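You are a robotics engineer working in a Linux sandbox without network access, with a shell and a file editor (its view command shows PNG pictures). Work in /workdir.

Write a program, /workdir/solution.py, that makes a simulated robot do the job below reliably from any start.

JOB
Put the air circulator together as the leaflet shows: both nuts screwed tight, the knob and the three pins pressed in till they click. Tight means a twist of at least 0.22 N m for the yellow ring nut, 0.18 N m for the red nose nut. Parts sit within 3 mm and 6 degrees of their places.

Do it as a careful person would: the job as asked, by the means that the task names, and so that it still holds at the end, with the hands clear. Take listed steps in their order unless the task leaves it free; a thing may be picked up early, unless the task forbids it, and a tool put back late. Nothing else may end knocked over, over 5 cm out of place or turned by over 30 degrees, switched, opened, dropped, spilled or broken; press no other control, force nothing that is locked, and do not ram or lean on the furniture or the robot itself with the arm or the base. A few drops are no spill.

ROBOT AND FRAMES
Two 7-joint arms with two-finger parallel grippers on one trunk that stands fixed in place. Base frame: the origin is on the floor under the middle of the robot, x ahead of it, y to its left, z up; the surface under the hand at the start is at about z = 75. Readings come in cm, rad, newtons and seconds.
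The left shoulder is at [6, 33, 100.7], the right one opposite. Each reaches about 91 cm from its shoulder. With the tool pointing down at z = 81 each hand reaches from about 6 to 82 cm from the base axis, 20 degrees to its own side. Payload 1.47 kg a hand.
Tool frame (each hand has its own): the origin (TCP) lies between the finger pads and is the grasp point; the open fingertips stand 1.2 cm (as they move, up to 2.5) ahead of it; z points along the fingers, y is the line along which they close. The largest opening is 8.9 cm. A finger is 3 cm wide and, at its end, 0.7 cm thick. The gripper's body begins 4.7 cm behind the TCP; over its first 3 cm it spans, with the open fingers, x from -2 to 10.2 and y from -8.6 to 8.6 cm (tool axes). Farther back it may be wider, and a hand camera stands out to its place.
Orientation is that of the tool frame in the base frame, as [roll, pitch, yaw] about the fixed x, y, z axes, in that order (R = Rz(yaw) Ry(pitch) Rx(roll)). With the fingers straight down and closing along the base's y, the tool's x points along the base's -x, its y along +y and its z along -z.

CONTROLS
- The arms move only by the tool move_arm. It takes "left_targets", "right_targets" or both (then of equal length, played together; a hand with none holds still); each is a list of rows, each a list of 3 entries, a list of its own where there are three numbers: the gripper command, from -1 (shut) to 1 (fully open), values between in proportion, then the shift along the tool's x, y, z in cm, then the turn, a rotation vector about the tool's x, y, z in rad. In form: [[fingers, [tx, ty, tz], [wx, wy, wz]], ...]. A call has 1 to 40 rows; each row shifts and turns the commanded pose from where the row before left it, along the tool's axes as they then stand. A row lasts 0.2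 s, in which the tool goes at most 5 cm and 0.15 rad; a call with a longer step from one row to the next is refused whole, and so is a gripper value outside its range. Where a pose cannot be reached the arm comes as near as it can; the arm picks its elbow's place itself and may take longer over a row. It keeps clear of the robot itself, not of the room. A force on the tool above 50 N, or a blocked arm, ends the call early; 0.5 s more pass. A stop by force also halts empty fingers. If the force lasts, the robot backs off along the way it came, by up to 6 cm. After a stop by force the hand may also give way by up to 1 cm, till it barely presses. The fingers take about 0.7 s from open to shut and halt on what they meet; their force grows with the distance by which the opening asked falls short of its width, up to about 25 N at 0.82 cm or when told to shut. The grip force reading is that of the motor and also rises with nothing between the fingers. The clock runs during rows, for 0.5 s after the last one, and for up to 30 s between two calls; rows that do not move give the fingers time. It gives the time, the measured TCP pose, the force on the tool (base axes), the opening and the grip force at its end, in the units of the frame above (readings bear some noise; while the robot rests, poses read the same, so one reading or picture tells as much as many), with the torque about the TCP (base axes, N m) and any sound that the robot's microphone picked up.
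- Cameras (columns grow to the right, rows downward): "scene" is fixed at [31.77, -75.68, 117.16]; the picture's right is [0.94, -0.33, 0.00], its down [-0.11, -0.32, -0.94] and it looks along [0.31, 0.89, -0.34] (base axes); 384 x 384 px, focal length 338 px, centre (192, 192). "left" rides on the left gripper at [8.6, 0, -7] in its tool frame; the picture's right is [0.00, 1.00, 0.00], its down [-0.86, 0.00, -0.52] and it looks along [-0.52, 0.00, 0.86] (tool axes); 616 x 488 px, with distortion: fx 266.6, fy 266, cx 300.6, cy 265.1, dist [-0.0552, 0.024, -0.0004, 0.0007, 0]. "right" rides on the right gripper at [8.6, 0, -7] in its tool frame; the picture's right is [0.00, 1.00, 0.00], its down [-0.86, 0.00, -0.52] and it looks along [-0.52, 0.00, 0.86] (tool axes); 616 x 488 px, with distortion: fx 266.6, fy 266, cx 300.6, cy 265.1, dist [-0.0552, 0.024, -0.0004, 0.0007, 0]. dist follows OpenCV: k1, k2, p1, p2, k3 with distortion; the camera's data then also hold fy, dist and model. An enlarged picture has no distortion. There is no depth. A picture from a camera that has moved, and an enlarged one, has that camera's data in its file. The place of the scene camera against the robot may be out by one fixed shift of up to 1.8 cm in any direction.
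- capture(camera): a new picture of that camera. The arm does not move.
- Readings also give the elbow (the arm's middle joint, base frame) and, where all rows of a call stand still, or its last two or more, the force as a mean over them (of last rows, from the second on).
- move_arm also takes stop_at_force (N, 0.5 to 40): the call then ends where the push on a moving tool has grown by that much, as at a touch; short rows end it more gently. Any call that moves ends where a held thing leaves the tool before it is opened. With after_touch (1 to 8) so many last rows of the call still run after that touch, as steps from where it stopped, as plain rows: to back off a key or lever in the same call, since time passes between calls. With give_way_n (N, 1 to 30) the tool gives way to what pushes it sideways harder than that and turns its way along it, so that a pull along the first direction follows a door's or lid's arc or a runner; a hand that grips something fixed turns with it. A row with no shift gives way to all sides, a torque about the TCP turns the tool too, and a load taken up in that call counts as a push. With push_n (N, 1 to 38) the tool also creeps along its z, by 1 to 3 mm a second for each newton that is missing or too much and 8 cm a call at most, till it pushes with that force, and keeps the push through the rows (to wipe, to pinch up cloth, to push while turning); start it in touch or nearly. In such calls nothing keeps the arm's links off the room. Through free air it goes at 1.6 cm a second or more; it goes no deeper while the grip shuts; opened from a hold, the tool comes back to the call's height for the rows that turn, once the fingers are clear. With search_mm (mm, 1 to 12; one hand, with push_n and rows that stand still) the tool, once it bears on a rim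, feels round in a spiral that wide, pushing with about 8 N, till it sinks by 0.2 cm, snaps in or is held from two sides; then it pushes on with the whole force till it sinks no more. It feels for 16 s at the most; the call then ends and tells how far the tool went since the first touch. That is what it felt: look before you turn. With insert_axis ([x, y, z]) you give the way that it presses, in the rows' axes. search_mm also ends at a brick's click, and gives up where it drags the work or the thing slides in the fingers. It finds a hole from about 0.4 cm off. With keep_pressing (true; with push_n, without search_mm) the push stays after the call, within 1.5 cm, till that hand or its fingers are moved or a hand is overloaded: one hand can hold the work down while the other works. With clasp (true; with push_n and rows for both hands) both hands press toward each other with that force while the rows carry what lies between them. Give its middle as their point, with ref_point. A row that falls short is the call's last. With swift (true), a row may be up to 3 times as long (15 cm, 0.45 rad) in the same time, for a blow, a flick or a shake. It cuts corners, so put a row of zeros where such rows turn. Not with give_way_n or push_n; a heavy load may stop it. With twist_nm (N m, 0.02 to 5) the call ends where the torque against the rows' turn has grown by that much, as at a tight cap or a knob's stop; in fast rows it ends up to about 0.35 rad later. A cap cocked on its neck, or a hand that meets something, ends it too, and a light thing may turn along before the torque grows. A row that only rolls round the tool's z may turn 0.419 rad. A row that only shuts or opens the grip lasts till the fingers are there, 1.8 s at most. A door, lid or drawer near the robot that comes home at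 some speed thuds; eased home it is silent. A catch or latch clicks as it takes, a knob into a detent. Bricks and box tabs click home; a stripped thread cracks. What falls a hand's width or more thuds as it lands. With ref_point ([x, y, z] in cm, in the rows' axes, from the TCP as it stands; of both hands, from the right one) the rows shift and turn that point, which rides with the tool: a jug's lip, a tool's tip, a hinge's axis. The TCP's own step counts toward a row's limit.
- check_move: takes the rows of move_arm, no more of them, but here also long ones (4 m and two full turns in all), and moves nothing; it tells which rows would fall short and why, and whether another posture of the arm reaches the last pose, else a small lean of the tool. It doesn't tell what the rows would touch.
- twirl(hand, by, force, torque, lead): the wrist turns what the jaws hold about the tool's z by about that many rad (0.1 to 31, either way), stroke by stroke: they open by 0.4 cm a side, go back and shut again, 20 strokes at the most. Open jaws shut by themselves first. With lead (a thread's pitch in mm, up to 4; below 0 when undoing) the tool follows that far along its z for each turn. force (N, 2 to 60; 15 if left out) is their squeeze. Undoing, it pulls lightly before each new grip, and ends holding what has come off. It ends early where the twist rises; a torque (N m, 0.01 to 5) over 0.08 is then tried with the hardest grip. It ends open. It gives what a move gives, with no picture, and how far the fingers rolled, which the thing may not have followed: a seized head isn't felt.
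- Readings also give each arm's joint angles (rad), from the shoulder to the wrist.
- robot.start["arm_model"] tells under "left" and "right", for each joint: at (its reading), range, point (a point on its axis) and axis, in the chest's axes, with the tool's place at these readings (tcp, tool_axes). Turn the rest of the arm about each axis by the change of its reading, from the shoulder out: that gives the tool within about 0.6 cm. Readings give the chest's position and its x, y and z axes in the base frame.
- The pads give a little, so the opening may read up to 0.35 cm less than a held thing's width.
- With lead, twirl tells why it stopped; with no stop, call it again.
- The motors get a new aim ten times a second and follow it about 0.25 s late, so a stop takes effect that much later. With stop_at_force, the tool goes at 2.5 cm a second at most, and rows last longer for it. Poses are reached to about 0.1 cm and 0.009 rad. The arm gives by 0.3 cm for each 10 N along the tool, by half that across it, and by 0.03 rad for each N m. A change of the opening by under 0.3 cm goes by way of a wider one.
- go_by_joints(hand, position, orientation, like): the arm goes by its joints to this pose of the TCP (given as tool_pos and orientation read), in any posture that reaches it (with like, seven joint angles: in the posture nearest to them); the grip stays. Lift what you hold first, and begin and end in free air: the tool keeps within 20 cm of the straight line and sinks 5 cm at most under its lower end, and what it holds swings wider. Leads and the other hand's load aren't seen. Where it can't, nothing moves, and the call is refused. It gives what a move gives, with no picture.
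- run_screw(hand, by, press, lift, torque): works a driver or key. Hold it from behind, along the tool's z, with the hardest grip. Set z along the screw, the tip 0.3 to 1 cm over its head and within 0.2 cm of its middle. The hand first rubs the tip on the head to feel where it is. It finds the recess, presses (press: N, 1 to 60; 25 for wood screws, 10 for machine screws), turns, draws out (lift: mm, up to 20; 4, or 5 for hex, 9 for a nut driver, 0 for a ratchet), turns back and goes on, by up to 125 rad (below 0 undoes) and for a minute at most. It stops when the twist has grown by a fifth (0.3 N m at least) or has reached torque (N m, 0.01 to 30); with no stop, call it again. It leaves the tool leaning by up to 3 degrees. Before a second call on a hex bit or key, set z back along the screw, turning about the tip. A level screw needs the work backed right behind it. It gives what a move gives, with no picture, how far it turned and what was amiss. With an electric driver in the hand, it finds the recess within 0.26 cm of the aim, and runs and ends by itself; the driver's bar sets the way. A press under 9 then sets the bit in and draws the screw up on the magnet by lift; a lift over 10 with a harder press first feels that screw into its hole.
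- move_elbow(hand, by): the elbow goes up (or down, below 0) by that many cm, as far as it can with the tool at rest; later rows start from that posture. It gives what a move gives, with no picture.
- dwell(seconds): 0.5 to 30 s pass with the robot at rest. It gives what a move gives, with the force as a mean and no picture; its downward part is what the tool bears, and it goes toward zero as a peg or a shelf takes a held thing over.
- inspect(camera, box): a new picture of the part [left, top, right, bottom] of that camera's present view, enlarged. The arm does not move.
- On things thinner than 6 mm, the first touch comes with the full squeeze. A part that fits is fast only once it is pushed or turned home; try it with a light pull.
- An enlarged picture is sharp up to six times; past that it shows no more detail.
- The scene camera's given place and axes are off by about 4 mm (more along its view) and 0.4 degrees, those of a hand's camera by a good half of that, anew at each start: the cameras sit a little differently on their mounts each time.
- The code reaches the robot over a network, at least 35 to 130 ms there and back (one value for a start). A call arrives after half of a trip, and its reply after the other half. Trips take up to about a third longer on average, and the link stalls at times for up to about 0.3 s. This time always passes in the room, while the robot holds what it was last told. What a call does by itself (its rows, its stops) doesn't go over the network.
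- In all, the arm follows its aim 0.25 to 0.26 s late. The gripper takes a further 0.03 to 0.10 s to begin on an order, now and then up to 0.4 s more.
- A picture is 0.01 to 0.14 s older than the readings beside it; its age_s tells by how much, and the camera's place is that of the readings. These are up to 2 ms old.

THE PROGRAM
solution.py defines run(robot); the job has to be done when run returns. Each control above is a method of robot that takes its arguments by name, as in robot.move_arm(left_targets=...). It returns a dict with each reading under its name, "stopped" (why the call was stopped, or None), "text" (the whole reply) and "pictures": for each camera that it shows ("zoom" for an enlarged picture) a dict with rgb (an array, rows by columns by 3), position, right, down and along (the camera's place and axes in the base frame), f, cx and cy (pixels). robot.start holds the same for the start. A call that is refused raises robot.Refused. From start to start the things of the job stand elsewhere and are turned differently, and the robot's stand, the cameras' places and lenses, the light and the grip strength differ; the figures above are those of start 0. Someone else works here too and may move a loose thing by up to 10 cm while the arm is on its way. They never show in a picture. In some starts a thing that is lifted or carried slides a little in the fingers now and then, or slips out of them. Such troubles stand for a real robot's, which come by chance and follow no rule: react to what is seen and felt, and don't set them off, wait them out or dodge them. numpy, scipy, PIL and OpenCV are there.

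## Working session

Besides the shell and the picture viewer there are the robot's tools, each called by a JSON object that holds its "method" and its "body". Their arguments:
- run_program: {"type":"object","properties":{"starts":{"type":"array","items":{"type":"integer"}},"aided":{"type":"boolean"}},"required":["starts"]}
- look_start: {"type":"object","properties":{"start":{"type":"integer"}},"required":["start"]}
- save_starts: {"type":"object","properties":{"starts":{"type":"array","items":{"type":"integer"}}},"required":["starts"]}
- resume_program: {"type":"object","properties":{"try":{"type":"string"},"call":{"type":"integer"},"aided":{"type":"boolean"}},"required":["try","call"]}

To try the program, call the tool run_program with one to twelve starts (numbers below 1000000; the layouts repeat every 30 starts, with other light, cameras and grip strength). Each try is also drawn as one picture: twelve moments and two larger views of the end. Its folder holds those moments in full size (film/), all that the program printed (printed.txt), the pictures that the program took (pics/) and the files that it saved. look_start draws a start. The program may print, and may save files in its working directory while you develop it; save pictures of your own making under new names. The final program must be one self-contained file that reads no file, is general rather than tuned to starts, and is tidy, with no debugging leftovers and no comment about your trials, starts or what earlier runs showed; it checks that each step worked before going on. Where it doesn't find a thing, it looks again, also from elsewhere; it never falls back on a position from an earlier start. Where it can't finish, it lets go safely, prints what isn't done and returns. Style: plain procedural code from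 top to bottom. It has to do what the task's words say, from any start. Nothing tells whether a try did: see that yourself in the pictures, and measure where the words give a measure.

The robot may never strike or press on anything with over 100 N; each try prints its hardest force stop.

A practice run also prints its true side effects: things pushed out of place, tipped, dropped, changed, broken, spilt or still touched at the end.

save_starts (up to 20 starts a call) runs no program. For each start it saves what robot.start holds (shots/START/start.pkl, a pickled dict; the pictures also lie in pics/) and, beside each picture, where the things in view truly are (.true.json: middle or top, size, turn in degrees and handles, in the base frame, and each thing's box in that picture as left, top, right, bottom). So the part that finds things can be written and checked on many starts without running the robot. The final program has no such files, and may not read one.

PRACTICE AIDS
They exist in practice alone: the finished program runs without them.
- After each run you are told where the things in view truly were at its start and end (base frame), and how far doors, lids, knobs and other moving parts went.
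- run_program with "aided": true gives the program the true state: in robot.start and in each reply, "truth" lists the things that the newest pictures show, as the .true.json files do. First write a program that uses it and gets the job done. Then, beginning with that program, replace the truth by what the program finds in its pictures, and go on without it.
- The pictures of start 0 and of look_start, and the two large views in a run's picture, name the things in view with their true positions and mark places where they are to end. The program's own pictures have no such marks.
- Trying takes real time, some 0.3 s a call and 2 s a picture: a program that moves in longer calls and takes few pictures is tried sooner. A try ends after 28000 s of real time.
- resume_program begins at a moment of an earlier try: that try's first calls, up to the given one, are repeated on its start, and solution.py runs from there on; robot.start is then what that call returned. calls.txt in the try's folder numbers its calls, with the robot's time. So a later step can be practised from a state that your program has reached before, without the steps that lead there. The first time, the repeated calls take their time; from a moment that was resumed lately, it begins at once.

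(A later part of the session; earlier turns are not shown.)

View /tmp/a.png

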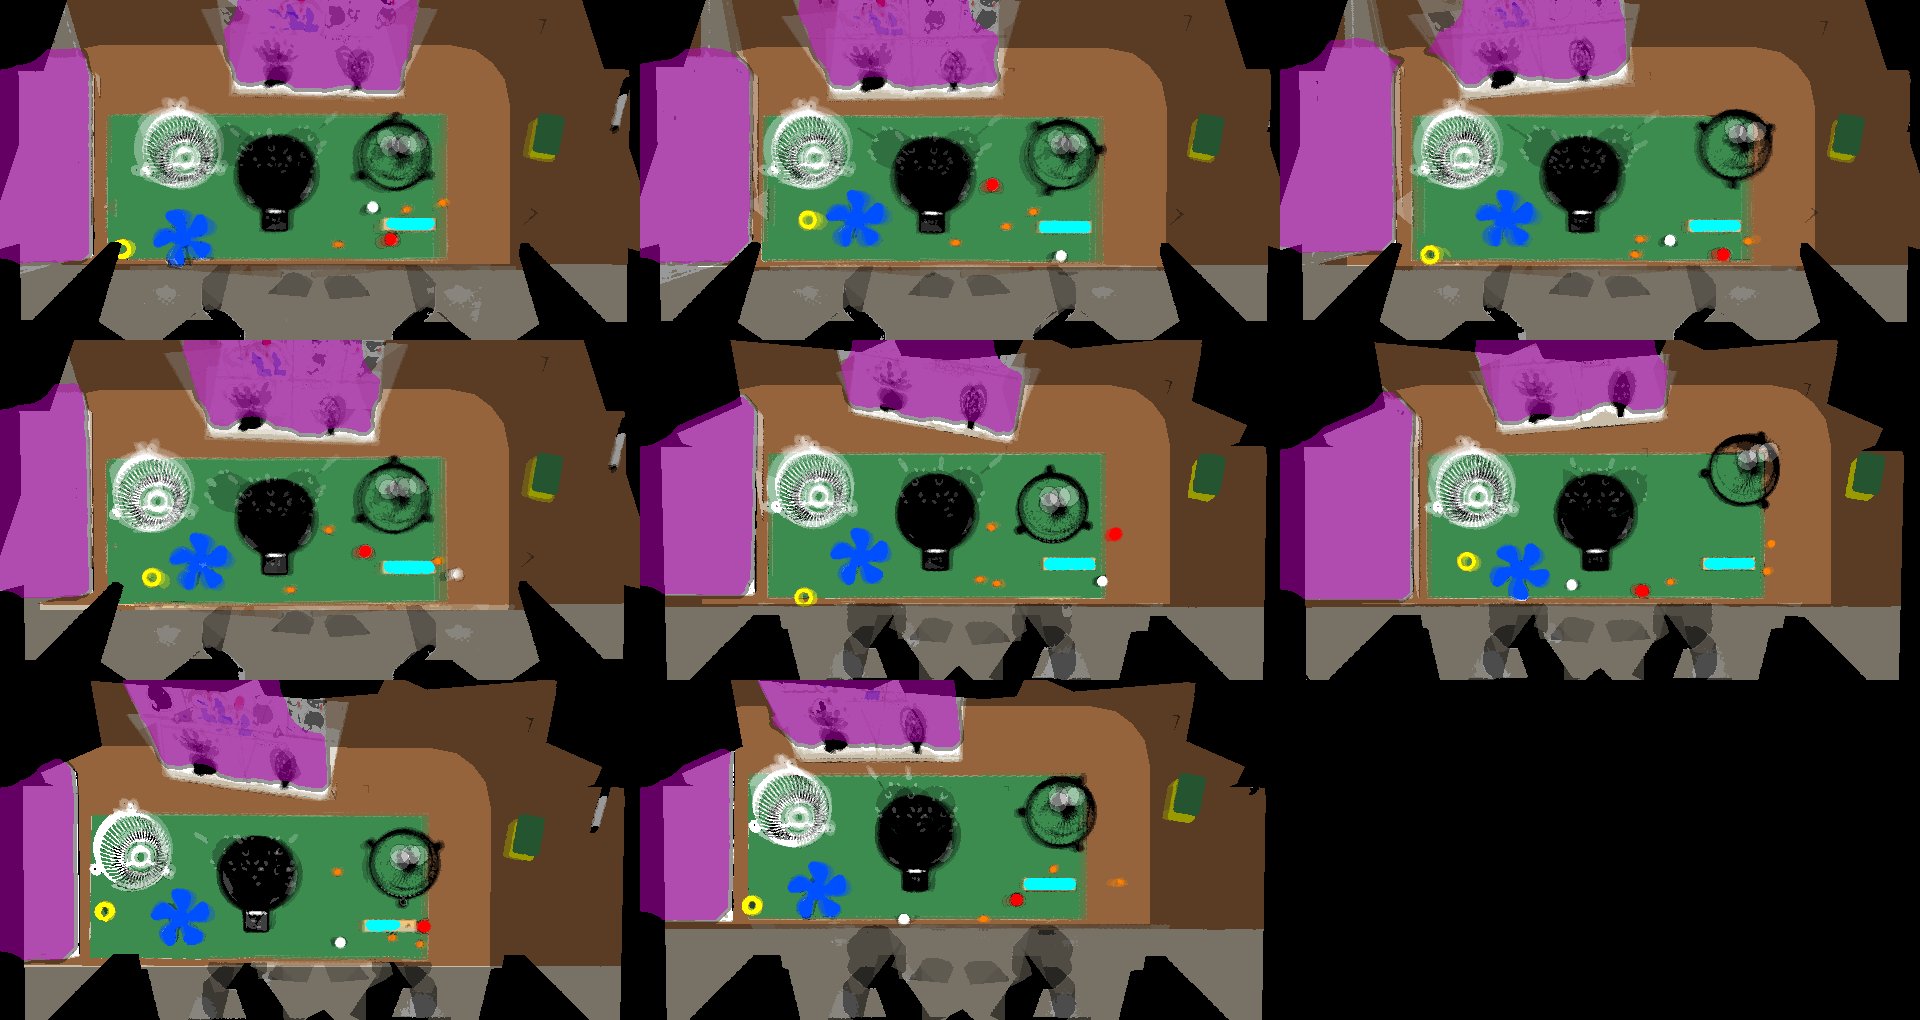

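```bash
cd /workdir; ls; ls dev runs; wc -l dev/*.py; cat dev/lib0.py
```

```text
dev
pics
runs
shots
solution.py
start0
tr.py
dev:
cal.py
data.py
data2.py
find1.py
fit0.py
fit1.py
lib0.py
meas.py
models.py
mont.py
show.py
t1.py
t2.py
t3.py
tune.py

runs:
002_start0
003_start0
004_start0
005_start0
006_start0
007_start0
008_start0
009_start0
010_start0
010_start1
010_start2
010_start3
010_start4
010_start5
011_start0
012_start0
013_start0
014_start0
015_start0
016_start0
016_start1
016_start16
016_start2
017_start1
017_start12
017_start6
017_start9
018_start0
018_start13
018_start14
018_start7
   44 dev/cal.py
   22 dev/data.py
   27 dev/data2.py
   54 dev/find1.py
   27 dev/fit0.py
   87 dev/fit1.py
  101 dev/lib0.py
   13 dev/meas.py
   29 dev/models.py
    8 dev/mont.py
    7 dev/show.py
  104 dev/t1.py
   47 dev/t2.py
  100 dev/t3.py
   52 dev/tune.py
  722 total
import numpy as np, pickle, time, os
from scipy.spatial.transform import Rotation as Rot
DOWN=np.array([[-1.,0,0],[0,1,0],[0,0,-1]])
S={}
def Rz(a): return Rot.from_euler('z',a).as_matrix()
def Ry(a): return Rot.from_euler('y',a).as_matrix()
def Rx(a): return Rot.from_euler('x',a).as_matrix()
def init(robot):
    S['robot']=robot; S['cmd']={}; S['r']=robot.start; S['grip']={h:float(np.clip(robot.start[h+'_grip_width']/8.9*2-1,-1,1)) for h in('left','right')}
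def pose(h):
    r=S['r']; return np.array(r[h+'_tool_pos'],float),Rot.from_euler('xyz',r[h+'_orientation']).as_matrix()
def call(name,**k):
    t=time.time()
    r=getattr(S['robot'],name)(**k)
    if 'left_tool_pos' in r: S['r']=r
    S['dt']=time.time()-t
    return r
def rows_to(p0,R0,p1,R1,g,step=4.0,turn=0.14):
    w=Rot.from_matrix(R0.T@R1).as_rotvec()
    n=int(max(1,np.ceil(np.linalg.norm(p1-p0)/step),np.ceil(np.linalg.norm(w)/turn)))
    dR=Rot.from_rotvec(w/n).as_matrix(); R=R0; rows=[]
    for i in range(n):
        rows.append([float(g),(R.T@(p1-p0)/n).tolist(),(w/n).tolist()]); R=R@dR
    return rows
def brief(h,tag=''):
    r=S['r']; p,R=pose(h)
    extra=[l[:260] for l in r['text'].split('\n') if not l.startswith(('left_','right_','chest','t:','left joints','right joints','stopped in row'))]
    print(tag,h,'t',r['t'],'p',r[h+'_tool_pos'],'o',r[h+'_orientation'],'F',r[h+'_ft_force'],'T',r[h+'_ft_torque'],'w',r[h+'_grip_width'],'gf',r[h+'_grasp_force'],(r['stopped'] or '')[:75],extra or '')
def move(h,p=None,R=None,g=None,step=4.0,turn=0.14,hold=0,tag='',**k):
    p0,R0=S['cmd'][h] if S['cmd'].get(h) else pose(h)
    if p is None: p=p0
    if R is None: R=R0
    if g is None: g=S['grip'][h]
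    S['grip'][h]=g
    rows=rows_to(p0,R0,np.array(p,float),R,g,step,turn)+[[float(g),[0,0,0],[0,0,0]]]*hold
    while rows:
        r=call('move_arm',**{h+'_targets':rows[:40]},**k); rows=rows[40:]
        if r['stopped']: break
    bad=r['stopped'] or 'reach' in r['text'] or 'push_n' in k or 'give_way_n' in k
    S['cmd'][h]=None if bad else (np.array(p,float),R)
    if tag or bad: brief(h,tag)
    return r
def W(w): return float(np.clip(w/8.9*2-1,-1,1))
def grip(h,g,tag='grip'):
    S['grip'][h]=g
    r=call('move_arm',**{h+'_targets':[[float(g),[0,0,0],[0,0,0]]]}); brief(h,tag); return r
def truth(name,r=None):
    return [t for t in (r or S['robot'].start)['truth'] if name in t['name']]
def project(pic,P):
    d=np.asarray(P,float)-pic['position']
    x=d@pic['right']/(d@pic['along']); y=d@pic['down']/(d@pic['along'])
    if 'dist' in pic:
        k1,k2,p1,p2,k3=pic['dist']; r2=x*x+y*y; s=1+k1*r2+k2*r2**2+k3*r2**3
        x,y=x*s+2*p1*x*y+p2*(r2+2*x*x),y*s+p1*(r2+2*y*y)+2*p2*x*y
    return np.stack([pic['f']*x+pic['cx'],pic.get('fy',pic['f'])*y+pic['cy']],-1)
def camof(h):
    p,R=pose(h)
    return dict(position=p+R@[8.6,0,-7],right=R@[0,1,0],down=R@[-.857,0,-.515],along=R@[-.515,0,.857],f=266.6,fy=266.,cx=300.6,cy=265.1,dist=[-0.0552,0.024,-0.0004,0.0007,0])
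def zoom(h,P,rad):
    c=camof(h); u,v=project(c,P); s=266*rad/((np.array(P)-c['position'])@c['along'])
    box=[int(max(0,u-s*1.26)),int(max(0,v-s)),int(min(616,u+s*1.26)),int(min(488,v+s))]
    return call('inspect',camera=h,box=box)

FLIP=Rz(np.pi)@DOWN
def tip(w): return 1.23+5.5*np.sqrt(1-((w/2-0.9)/5.5)**2)-4.204
def tell(*names):
    r=call('capture',camera='scene')
    for n in names:
        for t in truth(n,r): print('   TRUE',t['name'],t['centre'],t.get('yaw'),t.get('tilt'),t.get('foot_top_z'))
    return r
def fine(h,p,R,tag='fine'):
    p=np.array(p,float)
    move(h,p,R,hold=2)
    for i in range(2):
        q,Q=pose(h)
        if np.linalg.norm(q-p)<0.08: break
        S['cmd'][h]=None
        move(h,p,R,hold=1)
    brief(h,tag)
def press(h,n,rows=5,tag='press',**k):
    r=call('move_arm',**{h+'_targets':[[S['grip'][h],[0,0,0],[0,0,0]]]*rows},push_n=n,**k); S['cmd'][h]=None; brief(h,tag); return r
def twirl(h,tag='twirl',**k):
    r=call('twirl',hand=h,**k); S['cmd'][h]=None; brief(h,tag); print('   dt',S['dt']); S['grip'][h]=W(r[h+'_grip_width']); return r
SH={'left':np.array([6,33,100.7]),'right':np.array([6,-33,100.7])}
def TR(az,lean=0): return Rz(az)@Ry(-lean)@FLIP
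def azim(h,p): return np.arctan2(p[1]-SH[h][1],p[0]-6)
def joints(h,p,R,tag='joints'):
    az=azim(h,p); s=-1 if h=='left' else 1
    yaw=np.arctan2(R[1,0],R[0,0])
    j7=(yaw-az+np.pi)%(2*np.pi)-np.pi
    like=[s*az,0.2,0,1.7,0,1.3,-s*j7]
    r=call('go_by_joints',hand=h,position=[float(x) for x in p],orientation=Rot.from_matrix(R).as_euler('xyz').tolist(),like=[float(x) for x in like])
    S['cmd'][h]=(np.array(p,float),R); brief(h,tag); print(np.round(like,2),r[h+'_joint angles'])
def axis_of(t,off):
    a=np.radians(t['yaw']+90); return np.array(t['centre'][:2])-off*np.array([np.cos(a),np.sin(a)]),a
def pick(h,p,R,w,up=8):
    p=np.array(p,float)
    move(h,p+[0,0,up],R,g=W(w)); fine(h,p,R); grip(h,-1); move(h,p+[0,0,up],R)
def still(g,n=1): return [[g,[0,0,0],[0,0,0]]]*n
def rollrows(g,a,dz=0,st=0.418):
    n=int(np.ceil(abs(a)/st)); return [[g,[0,0,dz/n],[0,0,a/n]]]*n
```

```bash
cd /workdir; cat dev/fit1.py; cat dev/models.py
```

```text
import numpy as np, cv2
from scipy.spatial.transform import Rotation as Rot
UP=np.array([0.,0,1])
STEPS=np.linspace(-1,1,41)
def unit(v): return v/(np.linalg.norm(v,axis=-1,keepdims=True)+1e-9)
def turn(v): return Rot.from_rotvec(v).as_matrix()
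def project(view,P):
    q=(np.asarray(P,float)-view['eye'])@view['axes'].T@view['K'].T
    return q[...,:2]/np.maximum(q[...,2:],0.1)
def tones(rgb):
    l=np.log(rgb.astype(np.float32)+8)
    return np.stack([l[...,0]-l[...,1],l[...,2]-l[...,1],0.4*l.mean(-1)],-1)
def sample(img,uv):
    uv=uv.astype(np.float32); return cv2.remap(img,uv[...,0],uv[...,1],cv2.INTER_LINEAR,borderMode=cv2.BORDER_REPLICATE)
def line(a,b,n):
    a,b=np.array(a,float),np.array(b,float); return np.c_[np.linspace(a,b,n),np.tile(unit(b-a),(n,1))]
def circle(r,z,n,x=0,y=0):
    a=np.arange(n)*2*np.pi/n; c,s=np.cos(a),np.sin(a)
    return np.c_[x+r*c,y+r*s,0*a+z,-s,c,0*a]
def placed(edges,pose): return np.c_[pose[0]+edges[:,:3]@pose[1].T,edges[:,3:]@pose[1].T]
def silhouette(profile,pose,view,n):
    P=placed(np.vstack([circle(r,z,48) for r,z in profile]),pose)[:,:3]
    uv=project(view,P); hull=cv2.convexHull(uv.astype(np.float32),returnPoints=False)[:,0]; hull=np.r_[hull,hull[0]]
    run=np.r_[0,np.cumsum(np.linalg.norm(np.diff(uv[hull],axis=0),axis=1))]
    at=lambda s: np.stack([np.interp(s%1*run[-1],run,P[hull,k]) for k in range(3)],1)
    s=np.arange(n)/n
    return np.c_[at(s),unit(at(s+0.01)-at(s-0.01))]
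def outline(model,pose,view):
    found=[]; cover=np.zeros(view['rgb'].shape[:2],np.uint8)
    facing=(view['eye']-pose[0])@pose[1][:,2]
    if 'top' in model and facing>3: found.append(placed(model['top'],pose))
    if 'bottom' in model and facing<-1: found.append(placed(model['bottom'],pose))
    for profile,n in model.get('solids',[]):
        e=silhouette(profile,pose,view,n); uv=project(view,e[:,:3])
        found.append(e[sample(cover,uv[None])[0]==0])
        cv2.fillConvexPoly(cover,np.round(uv).astype(np.int32),1)
    return np.vstack(found)
def find_edges(view,edges,pivot,reach):
    uv=project(view,edges[:,:3]); h,w=view['rgb'].shape[:2]
    seen=(uv>3).all(1)&(uv<[w-4,h-4]).all(1)
    if 'hidden' in view: seen&=sample(view['hidden'],uv[None])[0]==0
    if not seen.any(): return np.zeros((0,6)),np.zeros((0,41)),np.zeros((0,41))
    P,T,uv=edges[seen,:3],edges[seen,3:],uv[seen]
    t=unit(project(view,P+0.01*T)-uv); n=t[:,::-1]*[1,-1]
    span=max(5,reach*view['K'][0,0]/np.median((P-view['eye'])@view['axes'][2]))
    moves=list(np.eye(3))+[np.cross(e,P-pivot) for e in np.eye(3)]
    J=np.stack([np.sum((project(view,P+1e-3*m)-uv)*n,1)/1e-3/span for m in moves],1)
    blur=max(0.7,span/25); img=cv2.GaussianBlur(view['tones'],(0,0),blur); d=max(1.2,blur)
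    at=uv[:,None]+span*STEPS[:,None]*n[:,None]
    I=[[sample(img,at+d*(a*n+b*t)[:,None]) for a in(-1,1)] for b in(-1.5,1.5)]
    across=np.linalg.norm(I[0][1]+I[1][1]-I[0][0]-I[1][0],axis=2)/2
    along=np.linalg.norm(I[1][0]+I[1][1]-I[0][0]-I[0][1],axis=2)/3
    before,after=np.roll(across,1,1),np.roll(across,-1,1)
    peak=(across>before)&(across>=after); peak[:,[0,-1]]=False
    sharp=np.maximum(across-1.5*along,0)
    where=STEPS+0.025*(after-before)/np.maximum(2*across-before-after,1e-6)*peak
    return J,peak*sharp**2/(sharp**2+0.035**2),where
def fit(model,pose,views,spread,reach,frame=np.eye(3),finest=0.1):
    p,R=pose; basis=np.kron(np.eye(2),frame)*spread; gone=np.zeros(6); rng=np.random.default_rng(0)
    reaches=[r for r in reach/1.8**np.arange(8) if r>finest]+[finest]*2
    for level,r in enumerate(reaches):
        pivot=p+model.get('middle',0)*R[:,2]
        J,strength,where=(np.vstack(a) for a in zip(*[find_edges(v,outline(model,(p,R),v),pivot,r) for v in views]))
        if len(J)<12: return pose,0.
        J=J@basis; step=np.zeros(6)
        if level<len(reaches)-2:
            ridge=(strength[:,None,:]*np.exp(-((STEPS[:,None]-STEPS)/0.11)**2)).max(2)
            width=np.minimum(1,0.35/(np.sqrt((J**2).mean(0))+1e-6))
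            for _ in range(4):
                tries=step+width*rng.normal(size=(1200,6))
                hit=ridge[np.arange(len(J)),np.clip(np.round(20*(tries@J.T+1)).astype(int),0,40)]
                best=tries[np.argsort(0.5*((gone+tries)**2).sum(1)-60*hit.mean(1))[:15]]
                step,width=best[:4].mean(0),0.7*best.std(0)+0.2*width
        for soft in(0.2,0.15,0.15):
            vote=strength*np.exp(-((where-(J@step)[:,None])/soft)**2/2)
            weight=vote.max(1); aim=where[np.arange(len(J)),vote.argmax(1)]
            A=J.T*weight*40/len(J)/soft**2
            step=np.linalg.solve(A@J+np.eye(6),A@aim-gone)
        gone+=step; move=basis@step
        R=turn(move[3:])@R; p=pivot+move[:3]-model.get('middle',0)*R[:,2]
    return (p,R),float((strength*np.exp(-(where/0.35)**2)).max(1).mean())
def draw(view,model,pose,gamma=.7):
    im=(255*(view['rgb']/255)**gamma).astype(np.uint8)
    for u in project(view,outline(model,pose,view)[:,:3]): cv2.circle(im,tuple(int(x) for x in np.round(u*16)),16,(255,0,255),-1,cv2.LINE_AA,4)
    return im
half=[line([1.1,4.44,1.13],[-1.1,4.45,1.13],14),line([-1.3,4.37,.93],[-1.3,4.36,-2.07],14),line([1.52,4.69,1.03],[1.52,5.04,1.03],10),line([1.45,5.2,.93],[1.45,5.2,.23],6),line([1,5.6,-.07],[1,5.64,-2.07],14)]
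FINGERS=dict(top=np.vstack(half+[e*[1,-1,1,1,-1,1] for e in half]))
from fit1 import *
THIRDS=np.arange(3)*2*np.pi/3
EARS=[10.07*np.array([np.cos(a),np.sin(a),0]) for a in THIRDS]
def ears(r,z,n): return [circle(r,z,n,*e[:2]) for e in EARS]
M={
'knob':dict(middle=.9,solids=[([(1.35,0),(1.35,1.5),(1.2,1.72)],70)],top=circle(1.2,1.72,30)),
'nose':dict(middle=1,solids=[([(1.46,-.05),(1.46,1.4),(1.1,1.88)],70)],top=circle(1.1,1.88,30)),
'ring':dict(middle=.7,solids=[([(2.27,-.05),(2.27,1.33)],70)],top=circle(1.43,1.39,40)),
'pin':dict(middle=1.85,solids=[([(.79,1.06),(.79,2.42),(.7,2.58)],60),([(.17,0),(.3,.4),(.3,1.05)],30)],top=circle(.7,2.58,20)),
'impeller':dict(middle=3,top=np.vstack([circle(1.89,2.92,60),circle(.4,2.95,30)])),
'rear':dict(middle=2,top=np.vstack([circle(9.02,4.55,80),circle(8.62,4.55,40),circle(1.44,.28,30),circle(2.99,.28,40),circle(4.21,.28,30)]+ears(1.16,4.54,20)+ears(.33,4.54,12))),
'front':dict(middle=2,solids=[([(2.19,3.9),(2.19,5.39)],50),([(9.02,.4),(9.02,1.1)],80)],top=np.vstack([circle(7.03,3.25,30)]+ears(1.12,.72,20)+ears(.44,.72,12))),
}
KEY={'speed knob':'knob','nose':'nose','ring nut':'ring','push pin':'pin','impeller':'impeller','rear':'rear','black front':'front'}
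def Rz(a): return turn([0,0,a])
def truepose(t):
    k=[v for n,v in KEY.items() if n in t['name']]
    if not k: return None,None
    k=k[0]; a=np.radians(t['yaw']+90); off={'rear':1.1,'front':1.1,'impeller':.45}.get(k,0)
    return k,(np.array([t['centre'][0]-off*np.cos(a),t['centre'][1]-off*np.sin(a),t['foot_top_z'][0]]),Rz(a))
def closeups(V,T):
    out=[]
    for t in T:
        k,pose=truepose(t)
        if not k: continue
        vs=[v for v in V if v['tag']==t['name'] and not v['full'] and np.linalg.norm(project(v,t['centre'])-[308,244])<60]
        if vs: out.append((k,pose,vs,t))
    return out
def tilt(R): return np.degrees(np.arccos(np.clip(R[2,2],-1,1)))
```

```bash
cd /workdir; cat dev/find1.py; cat dev/data2.py; cat dev/cal.py | head -40; cat /tmp/c.py; cat dev/show.py
```

```text
from fit1 import *
from models import M,EARS,THIRDS,Rz
BOARD=75.9
COLOURS={'green':[(0,0,0),(0,0,-.2)],'wood':[(.44,-.16,.02),(.41,-.14,.09),(.47,-.2,-.15)],'rack':[(.35,-.16,.19)],'floor':[(.27,.03,.15)],
'pale':[(.2,.14,.27),(.2,.14,.1)],'black':[(.2,.13,-.12),(.19,.12,-.45)],'blue':[(-.17,.41,.06),(.05,.31,.19),(-.17,.41,-.2)],
'red':[(.94,0,-.15),(.78,.08,.09),(.58,.12,.2),(.7,-.02,0)],'orange':[(.72,-.6,-.1),(.66,-.43,.04),(.58,-.25,.13)],'yellow':[(.4,-.77,0),(.38,-.52,.15),(.32,-.36,.24)]}
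CELL=0.25; ORIGIN=np.array([25.,-80]); SHAPE=(340,640)
GRID=np.stack(np.meshgrid(*[ORIGIN[k]+CELL*np.arange(SHAPE[k]) for k in(0,1)],indexing='ij'),-1)
def paint(view,green):
    t=cv2.GaussianBlur(view['tones'],(0,0),.7)-green
    return np.argmin([np.min([((t-np.float32(c))**2).sum(-1) for c in cs],0) for cs in COLOURS.values()],0).astype(np.uint8)
def chart(views,height):
    sums=np.zeros((len(COLOURS),)+SHAPE,np.float32)
    for v in views:
        uv=project(v,np.dstack([GRID,np.full(SHAPE,BOARD+height)])).astype(np.float32)
        label=cv2.remap(np.where(v['hidden']>0,255,v['paint']).astype(np.uint8),uv[...,0],uv[...,1],cv2.INTER_NEAREST,borderValue=255)
        sums+=label==np.arange(len(COLOURS))[:,None,None]
    return dict(zip(COLOURS,sums/np.maximum(sums.sum(0),1)),seen=sums.sum(0)>0)
def disc(outer,inner=-1):
    n=int(outer/CELL)+1; r=CELL*np.hypot(*np.mgrid[-n:n+1,-n:n+1]); return ((r<=outer)&(r>inner)).astype(np.uint8)
def share(layer,outer,inner=-1):
    k=disc(outer,inner); return cv2.filter2D(layer,-1,k/k.sum())
def cell(P): return tuple(np.clip(np.round((np.asarray(P)[...,k]-ORIGIN[k])/CELL).astype(int),0,SHAPE[k]-1) for k in(0,1))
def peaks(score,floor,apart,n):
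    score=score.copy(); out=[]
    while len(out)<n and score.max()>floor:
        at=GRID[np.unravel_index(score.argmax(),SHAPE)]; near=np.linalg.norm(GRID-at,axis=2)<apart
        w=np.maximum(score-.8*score.max(),0)*near; out.append((np.r_[np.tensordot(w,GRID,2)/w.sum(),BOARD],float(score.max()))); score[near]=0
    return out
def room(views):
    c=chart(views,0)
    n,lab,stats,_=cv2.connectedComponentsWithStats(cv2.morphologyEx((c['green']>.3).astype(np.uint8),cv2.MORPH_OPEN,disc(.8)))
    cells=cv2.findNonZero((lab==1+stats[1:,4].argmax()).astype(np.uint8))
    mat=cv2.fillConvexPoly(np.zeros(SHAPE,np.uint8),np.round(cv2.boxPoints(cv2.minAreaRect(cells))).astype(np.int32),1)
    away=cv2.distanceTransform(1-mat,cv2.DIST_L2,5)*CELL
    table=GRID[...,0]>GRID[mat>0][:,0].min()-1.5
    tall=((c['pale']>.6)&(away>2)&table).astype(np.uint8)
    tall=cv2.morphologyEx(cv2.morphologyEx(tall,cv2.MORPH_OPEN,disc(1.6)),cv2.MORPH_CLOSE,disc(8))
    zone=(away<16)&table&(cv2.dilate(tall,disc(1))==0)
    rack=cv2.morphologyEx(((chart(views,1.2)['rack']>.4)&(cv2.erode(mat,disc(.5))>0)).astype(np.uint8),cv2.MORPH_CLOSE,disc(.8))
    rack=cv2.morphologyEx(rack,cv2.MORPH_OPEN,disc(1))
    return dict(mat=mat,tall=tall,zone=zone,rack=rack,away=away)
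def scores(views):
    low,mid,high=chart(views,.7),chart(views,1.6),chart(views,4.8)
    plain=mid['pale']+mid['black']
    return dict(
     base=share(low['black'],9.5,4)-share(low['black'],12,10.5),
     rear=share(high['pale'],9.1,8.4)/2+share(low['pale'],3,1.5)/2-share(high['pale'],12,10),
     front=(share(low['black'],9.1,8.2)-share(low['black'],11,9.6))/2+(share(high['pale']+high['black']/2,2)-share(high['pale'],4.5,3))/2,
     impeller=1.5*share(mid['blue'],7),
     ring=share(low['yellow'],2.3,1.4)-share(low['yellow'],4.5,3.2),
     nose=share(mid['red'],1.3)-share(mid['red'],3.5,2.6),
     pin=share(mid['orange'],.75)-share(mid['orange']+mid['red']+mid['yellow'],2.2,1.6),
     knob=share(mid['pale'],1.3)-share(plain,3.2,2.3))
import sys; sys.path.insert(0,'/workdir/dev')
from cal import mkview,calibrate,corrected,pickle,time
from show import show
from fit1 import *
import os
np.set_printoptions(precision=2,suppress=True,linewidth=200)
RUNS=['018_start%d'%s for s in(0,7,13,14)]+['017_start%d'%s for s in(1,6,9,12)]
def loadrun(d,rot=True):
    f=f'/workdir/runs/{d}/views{int(rot)}.pkl'
    if not os.path.exists(f):
        if rot: V,T=pickle.load(open(f'/workdir/runs/{d}/views.pkl','rb'))
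        else:
            L,T=pickle.load(open(f'/workdir/runs/{d}/log.pkl','rb')); V=[dict(mkview(p),full='dist' in p) for p in L]
        for h in('left','right'):
            F=[v for v in V if v['hand']==h and v['full'] and v['w']>8.8][:3]
            im=np.percentile([v['rgb'] for v in F],75,axis=0); v=F[0]; p,R=v['tool']
            c=dict(rgb=im,tones=tones(im),K=v['K'],eye=R.T@(v['eye']-p),axes=v['axes']@R)
            M=dict(top=FINGERS['top']*[1,1,-1,1,1,-1]*[1,-1,1,1,-1,1]); (q,_),sc=fit(M,(np.zeros(3),np.diag([1.,-1,-1])),[c],[.3,.3,.4,0,0,0],0.9)
            print(d,h,-q,round(sc,2))
            for v in V:
                if v['hand']==h: v['eye']=v['eye']-v['tool'][1]@q
        pickle.dump((V,T),open(f,'wb'))
    V,T=pickle.load(open(f,'rb'))
    for v in V: v['tones']=tones(v['rgb'])
    return V,T
if __name__=='__main__':
    for d in RUNS: loadrun(d); loadrun(d,False)
import pickle,numpy as np,cv2,time,itertools
from scipy.spatial.transform import Rotation as Rot
from scipy.optimize import least_squares
def mkview(p,half=0.5):
    K=np.array([[p['f'],0,p['cx']-half],[0,p.get('fy',p['f']),p['cy']-half],[0,0,1]])
    rgb=cv2.undistort(p['rgb'],K,np.array(p['dist'],float)) if 'dist' in p else p['rgb']
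    pos,R=p['tool']
    A=np.array([p['right'],p['down'],p['along']],float)
    return dict(rgb=rgb,K=K,eye=np.array(p['position'],float),axes=Rot.from_matrix(A).as_matrix(),tool=(pos,R),tag=p['tag'],hand=p['hand'],truth=p.get('truth'),w=p.get('w'))
def corrected(v,m):
    R=v['tool'][1]
    return v['eye']+R@m[:3], v['axes']@Rot.from_rotvec(R@m[3:]).as_matrix().T
def calibrate(views,verbose=False):
    sift=cv2.SIFT_create(contrastThreshold=0.01,enable_precise_upscale=True)
    F=[]
    for v in views:
        k,d=sift.detectAndCompute(cv2.cvtColor(v['rgb'],cv2.COLOR_RGB2GRAY),None)
        uv=np.array([q.pt+(1,) for q in k]); F.append((uv@np.linalg.inv(v['K']).T,d))
    pairs=[]
    for i,j in itertools.combinations(range(len(views)),2):
        m=[a for a,b in cv2.BFMatcher().knnMatch(F[i][1],F[j][1],k=2) if a.distance<0.8*b.distance]
        if m: pairs.append((i,j,F[i][0][[a.queryIdx for a in m]],F[j][0][[a.trainIdx for a in m]]))
    def miss(m):
        C=[corrected(v,m) for v in views]; out=[]
        for i,j,a,b in pairs:
            a=a@C[i][1]; b=b@C[j][1]; t=C[j][0]-C[i][0]
            na,nb=np.cross(t,a),np.cross(t,b)
            out.append(min(views[i]['K'][0,0],views[j]['K'][0,0],800)*np.sum(na*b,1)/np.sqrt(np.sum(na**2+nb**2,1)))
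        return np.concatenate(out)
    m=np.zeros(6); prior=np.array([0.3]*3+[0.006]*3)
    for s in (3,1,0.4):
        good=np.abs(miss(m))<3*s
        r=least_squares(lambda m:np.r_[miss(m)[good],0.3*m/prior],m,loss='cauchy',f_scale=s,x_scale=prior); m=r.x
    sd=np.sqrt(np.diag(np.linalg.inv(r.jac.T@r.jac)))*0.3
    if verbose: print(good.sum(),len(good),'rms %.2f'%np.std(miss(m)[good]),np.round(m[:3],3),np.round(np.degrees(m[3:]),3),'sd',np.round(sd[:3],3),np.round(np.degrees(sd[3:]),3))
    return m
if __name__=='__main__':
  for s in (1,6,9,12):
    L,T=pickle.load(open(f'/workdir/runs/017_start{s}/log.pkl','rb'))
    for h in('left','right'):
import sys; sys.path.insert(0,'/workdir/dev')
from data2 import *
from models import *
from find1 import *
ims=[]
hid=np.zeros((488,616),np.uint8)
for s in(-1,1): cv2.fillConvexPoly(hid,np.array([[300+s*a,b] for a,b in((85,300),(140,300),(330,488),(40,488))]),1)
hid[440:]=1
PAL=np.array([(60,140,80),(150,100,60),(240,200,120),(200,190,170),(255,255,255),(0,0,0),(0,80,255),(255,0,0),(255,130,0),(255,255,0)])
for d in RUNS:
    V,T=loadrun(d,False); S=[]
    for h in('left','right'):
        W=[v for v in V if v['hand']==h and v['tag'] in('survey','park')]
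        W=[W[i] for i in ((0,1,3) if d[2]=='8' else (0,1,3))]
        f=np.vstack([v['tones'][:290:4,::4].reshape(-1,3) for v in W]); g=np.median(f[(f[:,0]<-.14)&(f[:,1]<.05)&(f[:,2]>1.55)],0)
        for v in W: v['hidden']=hid; v['paint']=paint(v,g)
        S+=W
    r=room(S); c=chart(S,1.5)
    im=np.tensordot(np.stack([c[k] for k in COLOURS],-1),PAL,1); im[~r['zone']]*=.6; im[r['tall']>0]=im[r['tall']>0]*.5+(100,0,100); im[r['rack']>0]=(0,255,255)
    ims.append(im[::-1,::-1].astype(np.uint8))
    for views in([S] if d[2]=='7' else [S,S[::3]]):
        sc=scores(views); o=d[4:]+' '; B=peaks(sc['base']*r['zone'],.05,15,1)[0][0]
        for k in sc:
            tr=[truepose(t)[1][0] for t in T if truepose(t)[0]==k] if k!='base' else [np.array([t['centre'][0]+2.4,t['centre'][1]]) for t in T if 'circulator base' in t['name']]
            z=r['zone']&(np.linalg.norm(GRID-B[:2],axis=2)>(-1 if k=='base' else 10))
            pk=peaks(sc[k]*z,.02,10 if k in('base','rear','front','impeller') else 1.8 if k=='pin' else 3,len(tr)+1)
            o+=k[:3]+':'+','.join('%.2f(%.1f)'%(s,min(np.linalg.norm(p[:2]-t[:2]) for t in tr)) if i<len(tr) else '%.2f'%s for i,(p,s) in enumerate(pk))+' '
        print(o)
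show(ims,'/tmp/a.png',3,1)
import pickle,sys,numpy as np,cv2
def show(ims,out,cols=5,sc=0.62):
    ims=[cv2.resize(i,None,fx=sc,fy=sc,interpolation=cv2.INTER_AREA) for i in ims]
    h=max(i.shape[0] for i in ims); w=max(i.shape[1] for i in ims)
    W=np.zeros((h*((len(ims)+cols-1)//cols),w*cols,3),np.uint8)
    for k,i in enumerate(ims): W[k//cols*h:k//cols*h+i.shape[0],k%cols*w:k%cols*w+i.shape[1]]=i if i.ndim==3 else i[...,None]
    cv2.imwrite(out,W[:,:,::-1])
```

```bash
cd /workdir; cat dev/t3.py; ls shots | head -40; ls shots/0 shots/0/pics 2>/dev/null; cat tr.py | head -40
```

```text
LOG=[]
def keep(tag,h,r,key):
    p=dict(r['pictures'][key]); p['tag']=tag; p['hand']=h; p['tool']=pose(h); p['truth']=r.get('truth'); p['w']=S['r'][h+'_grip_width']; LOG.append(p)
def brief(h,tag=''):
    r=S['r']
    if 'reach' in r['text']: print(tag,h,r[h+'_tool_pos'],r['stopped'],'reach' in r['text'])
def reach(h,p,R):
    d=p-24.7*R[:,2]-SH[h]; a=d@R[:,2]; b=np.linalg.norm(d-a*R[:,2]); return np.hypot(a,b-7.6)
def look(h,P,az,lean,dist,tag,rad,full=False):
    P=np.array(P,float)
    for dl in np.arange(0,0.8,0.1):
        R=TR(az,lean+dl); p=P-dist*R[:,2]+1.0*R[:,0]
        if reach(h,p,R)<64: break
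    q,_=pose(h)
    if np.linalg.norm((q-p)[:2])>8:
        move(h,[q[0],q[1],max(q[2],96)]); move(h,[p[0],p[1],max(p[2],96)],R)
    move(h,p,R,hold=2)
    if full: keep(tag,h,call('capture',camera=h),h)
    keep(tag,h,zoom(h,P,rad),'zoom')

def lookcam(h,P,az,lean,dist,tag,rad,row=-0.25):
    R=TR(az,lean); d=R@(np.array([-.515,0,.857])+row*np.array([-.857,0,-.515])); d/=np.linalg.norm(d)
    p=np.array(P)-dist*d-R@[8.6,0,-7]
    move(h,p,R,hold=2); keep(tag,h,zoom(h,P,rad),'zoom')
def run(robot):
    init(robot)
    T=[t for t in robot.start['truth']]
    for h,s in(('left',1),('right',-1)):
        p=np.array([36,42*s,108.]); R=TR(-0.6*s,0.8); az=azim(h,p)
        call('go_by_joints',hand=h,position=p.tolist(),orientation=Rot.from_matrix(R).as_euler('xyz').tolist(),like=[-s*az,0.2,0,1.7,0,1.3,-0.6])
        print(S['r'][h+'_joint angles'])
    b=truth('circulator base')[0]; B,_=axis_of(b,-2.35)
    key=tuple(np.round(truth('speed knob')[0]['centre'][:2]).astype(int))
    for h,s in(('left',1),('right',-1)):
        keep('park',h,call('capture',camera=h),h)
    for h,s in(('left',1),('right',-1)):
        for x,y,z,az,lean in((50,32,105,0,32),(60,24,104,-60,30),(48,8,104,-5,45),(52,4,104,50,25)):
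            move(h,[x,y*s,z],TR(np.radians(az*s),np.radians(lean)),hold=2)
            keep('survey',h,call('capture',camera=h),h)
        P=[B[0]-10.3,B[1],77.9]; az=azim(h,P)
        for a,l,row in((1.4,0,0),(0,0.7,-0.1),(-1.4,0,0),(-1.4,0.6,-0.3)):
            lookcam(h,P,az+a,l,27,'text',3.5,row)
        move(h,[B[0]-8,B[1]+14*s,100],TR(0,0.6),hold=2)
        keep('fingers',h,call('inspect',camera=h,box=[170,260,430,466]),'zoom')
        move(h,[36,42*s,108],TR(-0.6*s,0.8))
    if key==(58,-13):
        h='left'; R=TR(-0.3); move(h,[64,14,97],R,hold=3); out=[]
        for ax in range(3):
            for sg in (1,-1):
                for i in range(10):
                    d=np.zeros(3); d[ax]=0.03*sg
                    r=call('move_arm',left_targets=[[1,d.tolist(),[0,0,0]]]); out.append(r['left_tool_pos']+r['left_orientation']+r['left_joint angles'])
        for i in range(12):
            r=call('move_arm',left_targets=[[1,[0,0,0.25],[0,0,0]]]); out.append(r['left_tool_pos']+r['left_orientation']+r['left_joint angles'])
        for i in range(4):
            r=call('move_arm',left_targets=[[1,[0,0,0],[0,0,0]]]); out.append(r['left_tool_pos']+r['left_orientation']+r['left_joint angles'])
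        rng=np.random.default_rng(0)
        for k in range(8):
            goal=np.array([64,14,97])+rng.uniform(-2,2,3)
            for i in range(6):
                p,Q=pose(h); r=call('move_arm',left_targets=[[1,(Q.T@(goal-p)).tolist(),Rot.from_matrix(Q.T@R).as_rotvec().clip(-.05,.05).tolist()]])
                p,Q=pose(h); out.append(list(p-goal)+list(Rot.from_matrix(Q@R.T).as_rotvec())+r['left_joint angles'])
        np.savetxt('steps.txt',out,fmt='%.3f')
    elif key==(46,-26):
        h='right'
        for t in truth('push pin'):
          c=np.array(t['centre'][:2])
          for k,L in enumerate((0,0.45,0,0.45)):
            R=TR(0.3+0.4*k,L); off=-R[:,2]*2.5+R[:,0]*(0.6 if L else 0)+[0,0,-0.9 if L else -1.3]
            p=np.array([*c,78.55])+off
            pick(h,p,R,3.2,4); fine(h,p+[1,0,0.5],R)
            move(h,p+[1,0,-0.3],R,step=0.1,stop_at_force=1.5); q=pose(h)[0]; grip(h,W(3.2)); move(h,p+[1,0,6],R)
            r=call('capture',camera='scene'); u=min(truth('push pin',r),key=lambda u:np.linalg.norm(u['centre'][:2]-c)); print('pin',L,np.round(q-p,2),u['centre'],u['tilt'])
            c=np.array(u['centre'][:2])
            if u['tilt']>5: break
    elif key==(50,-18):
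        h='right'
        c,_=axis_of(truth('black front')[0],1.15)
        move(h,[45,c[1],100],TR(0,1.2))
        lookcam(h,[*c,78.5],0,1.35,30,'side front',10)
        lookcam(h,[*c,78.5],0,1.35,30,'side front',5)
        move(h,[40,c[1],100],TR(0,1.2))
        lookcam(h,[B[0]-13,B[1]-33,77],0.0,1.1,25,'side rack',7)
        move(h,[36,-42,108],TR(0.6,0.8))
        h='left'; move(h,[40,25,100],TR(0,1.2))
        c,_=axis_of(truth('rear')[0],1.15)
        lookcam(h,[*c,78.5],0.2,1.3,32,'side rear',10)
        c,_=axis_of(truth('impeller')[0],.45)
        lookcam(h,[*c,78],0,1.3,26,'side imp',7)
        lookcam(h,[*B,87],-0.3,1.5,30,'side motor',6)
        lookcam(h,[B[0]-12,B[1],78],-0.3,1.3,26,'side tongue',5)
        move(h,[36,42,108],TR(-0.6,0.8))
    else:
        for h in('left','right'):
            az=azim(h,B)
            for a in(0,0.8): lookcam(h,[*B,91],az+a,0.3,17,'shaft',4,row=-0.23)
            lookcam(h,[B[0]-12.1,B[1],78.8],az,0.3,26,'stem',3,row=-0.23)
            move(h,[36,42 if h=='left' else -42,108],TR(0,0.8))
    pickle.dump((LOG,T),open('log.pkl','wb'))
    print(len(LOG),S['r']['t'])
0
1
10
11
12
13
14
15
16
17
18
19
2
3
4
5
6
7
8
9
shots/0:
pics
start.pkl

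shots/0/pics:
000_left.json
000_left.png
000_left.true.json
000_right.json
000_right.png
000_right.true.json
000_scene.json
000_scene.png
000_scene.true.json
import json,pickle,sys,numpy as np
for s in range(20):
    d={}
    for c in ['scene','left','right']:
        for t in json.load(open(f'shots/{s}/pics/000_{c}.true.json'))['things']:
            k=(t['name'],tuple(t['centre']))
            if k not in d: d[k]=t
    o=[]
    for k in sorted(d):
        t=d[k]; n=t['name'].split()[0]
        if 'size' not in t: o.append(str({a:b for a,b in t.items() if a!='box'})); continue
        c=t['centre']
        x=f"{n}({c[0]},{c[1]}"
        if n in('black','white','blue','air'): x+=f",y{t['yaw']:.0f}"
        if t['tilt'] or (t['foot_top_z'][0]!=75.9 and n!='green'): x+=f" T{t['tilt']} {t['foot_top_z']}"
        o.append(x+')')
    print(s,' '.join(o))
```

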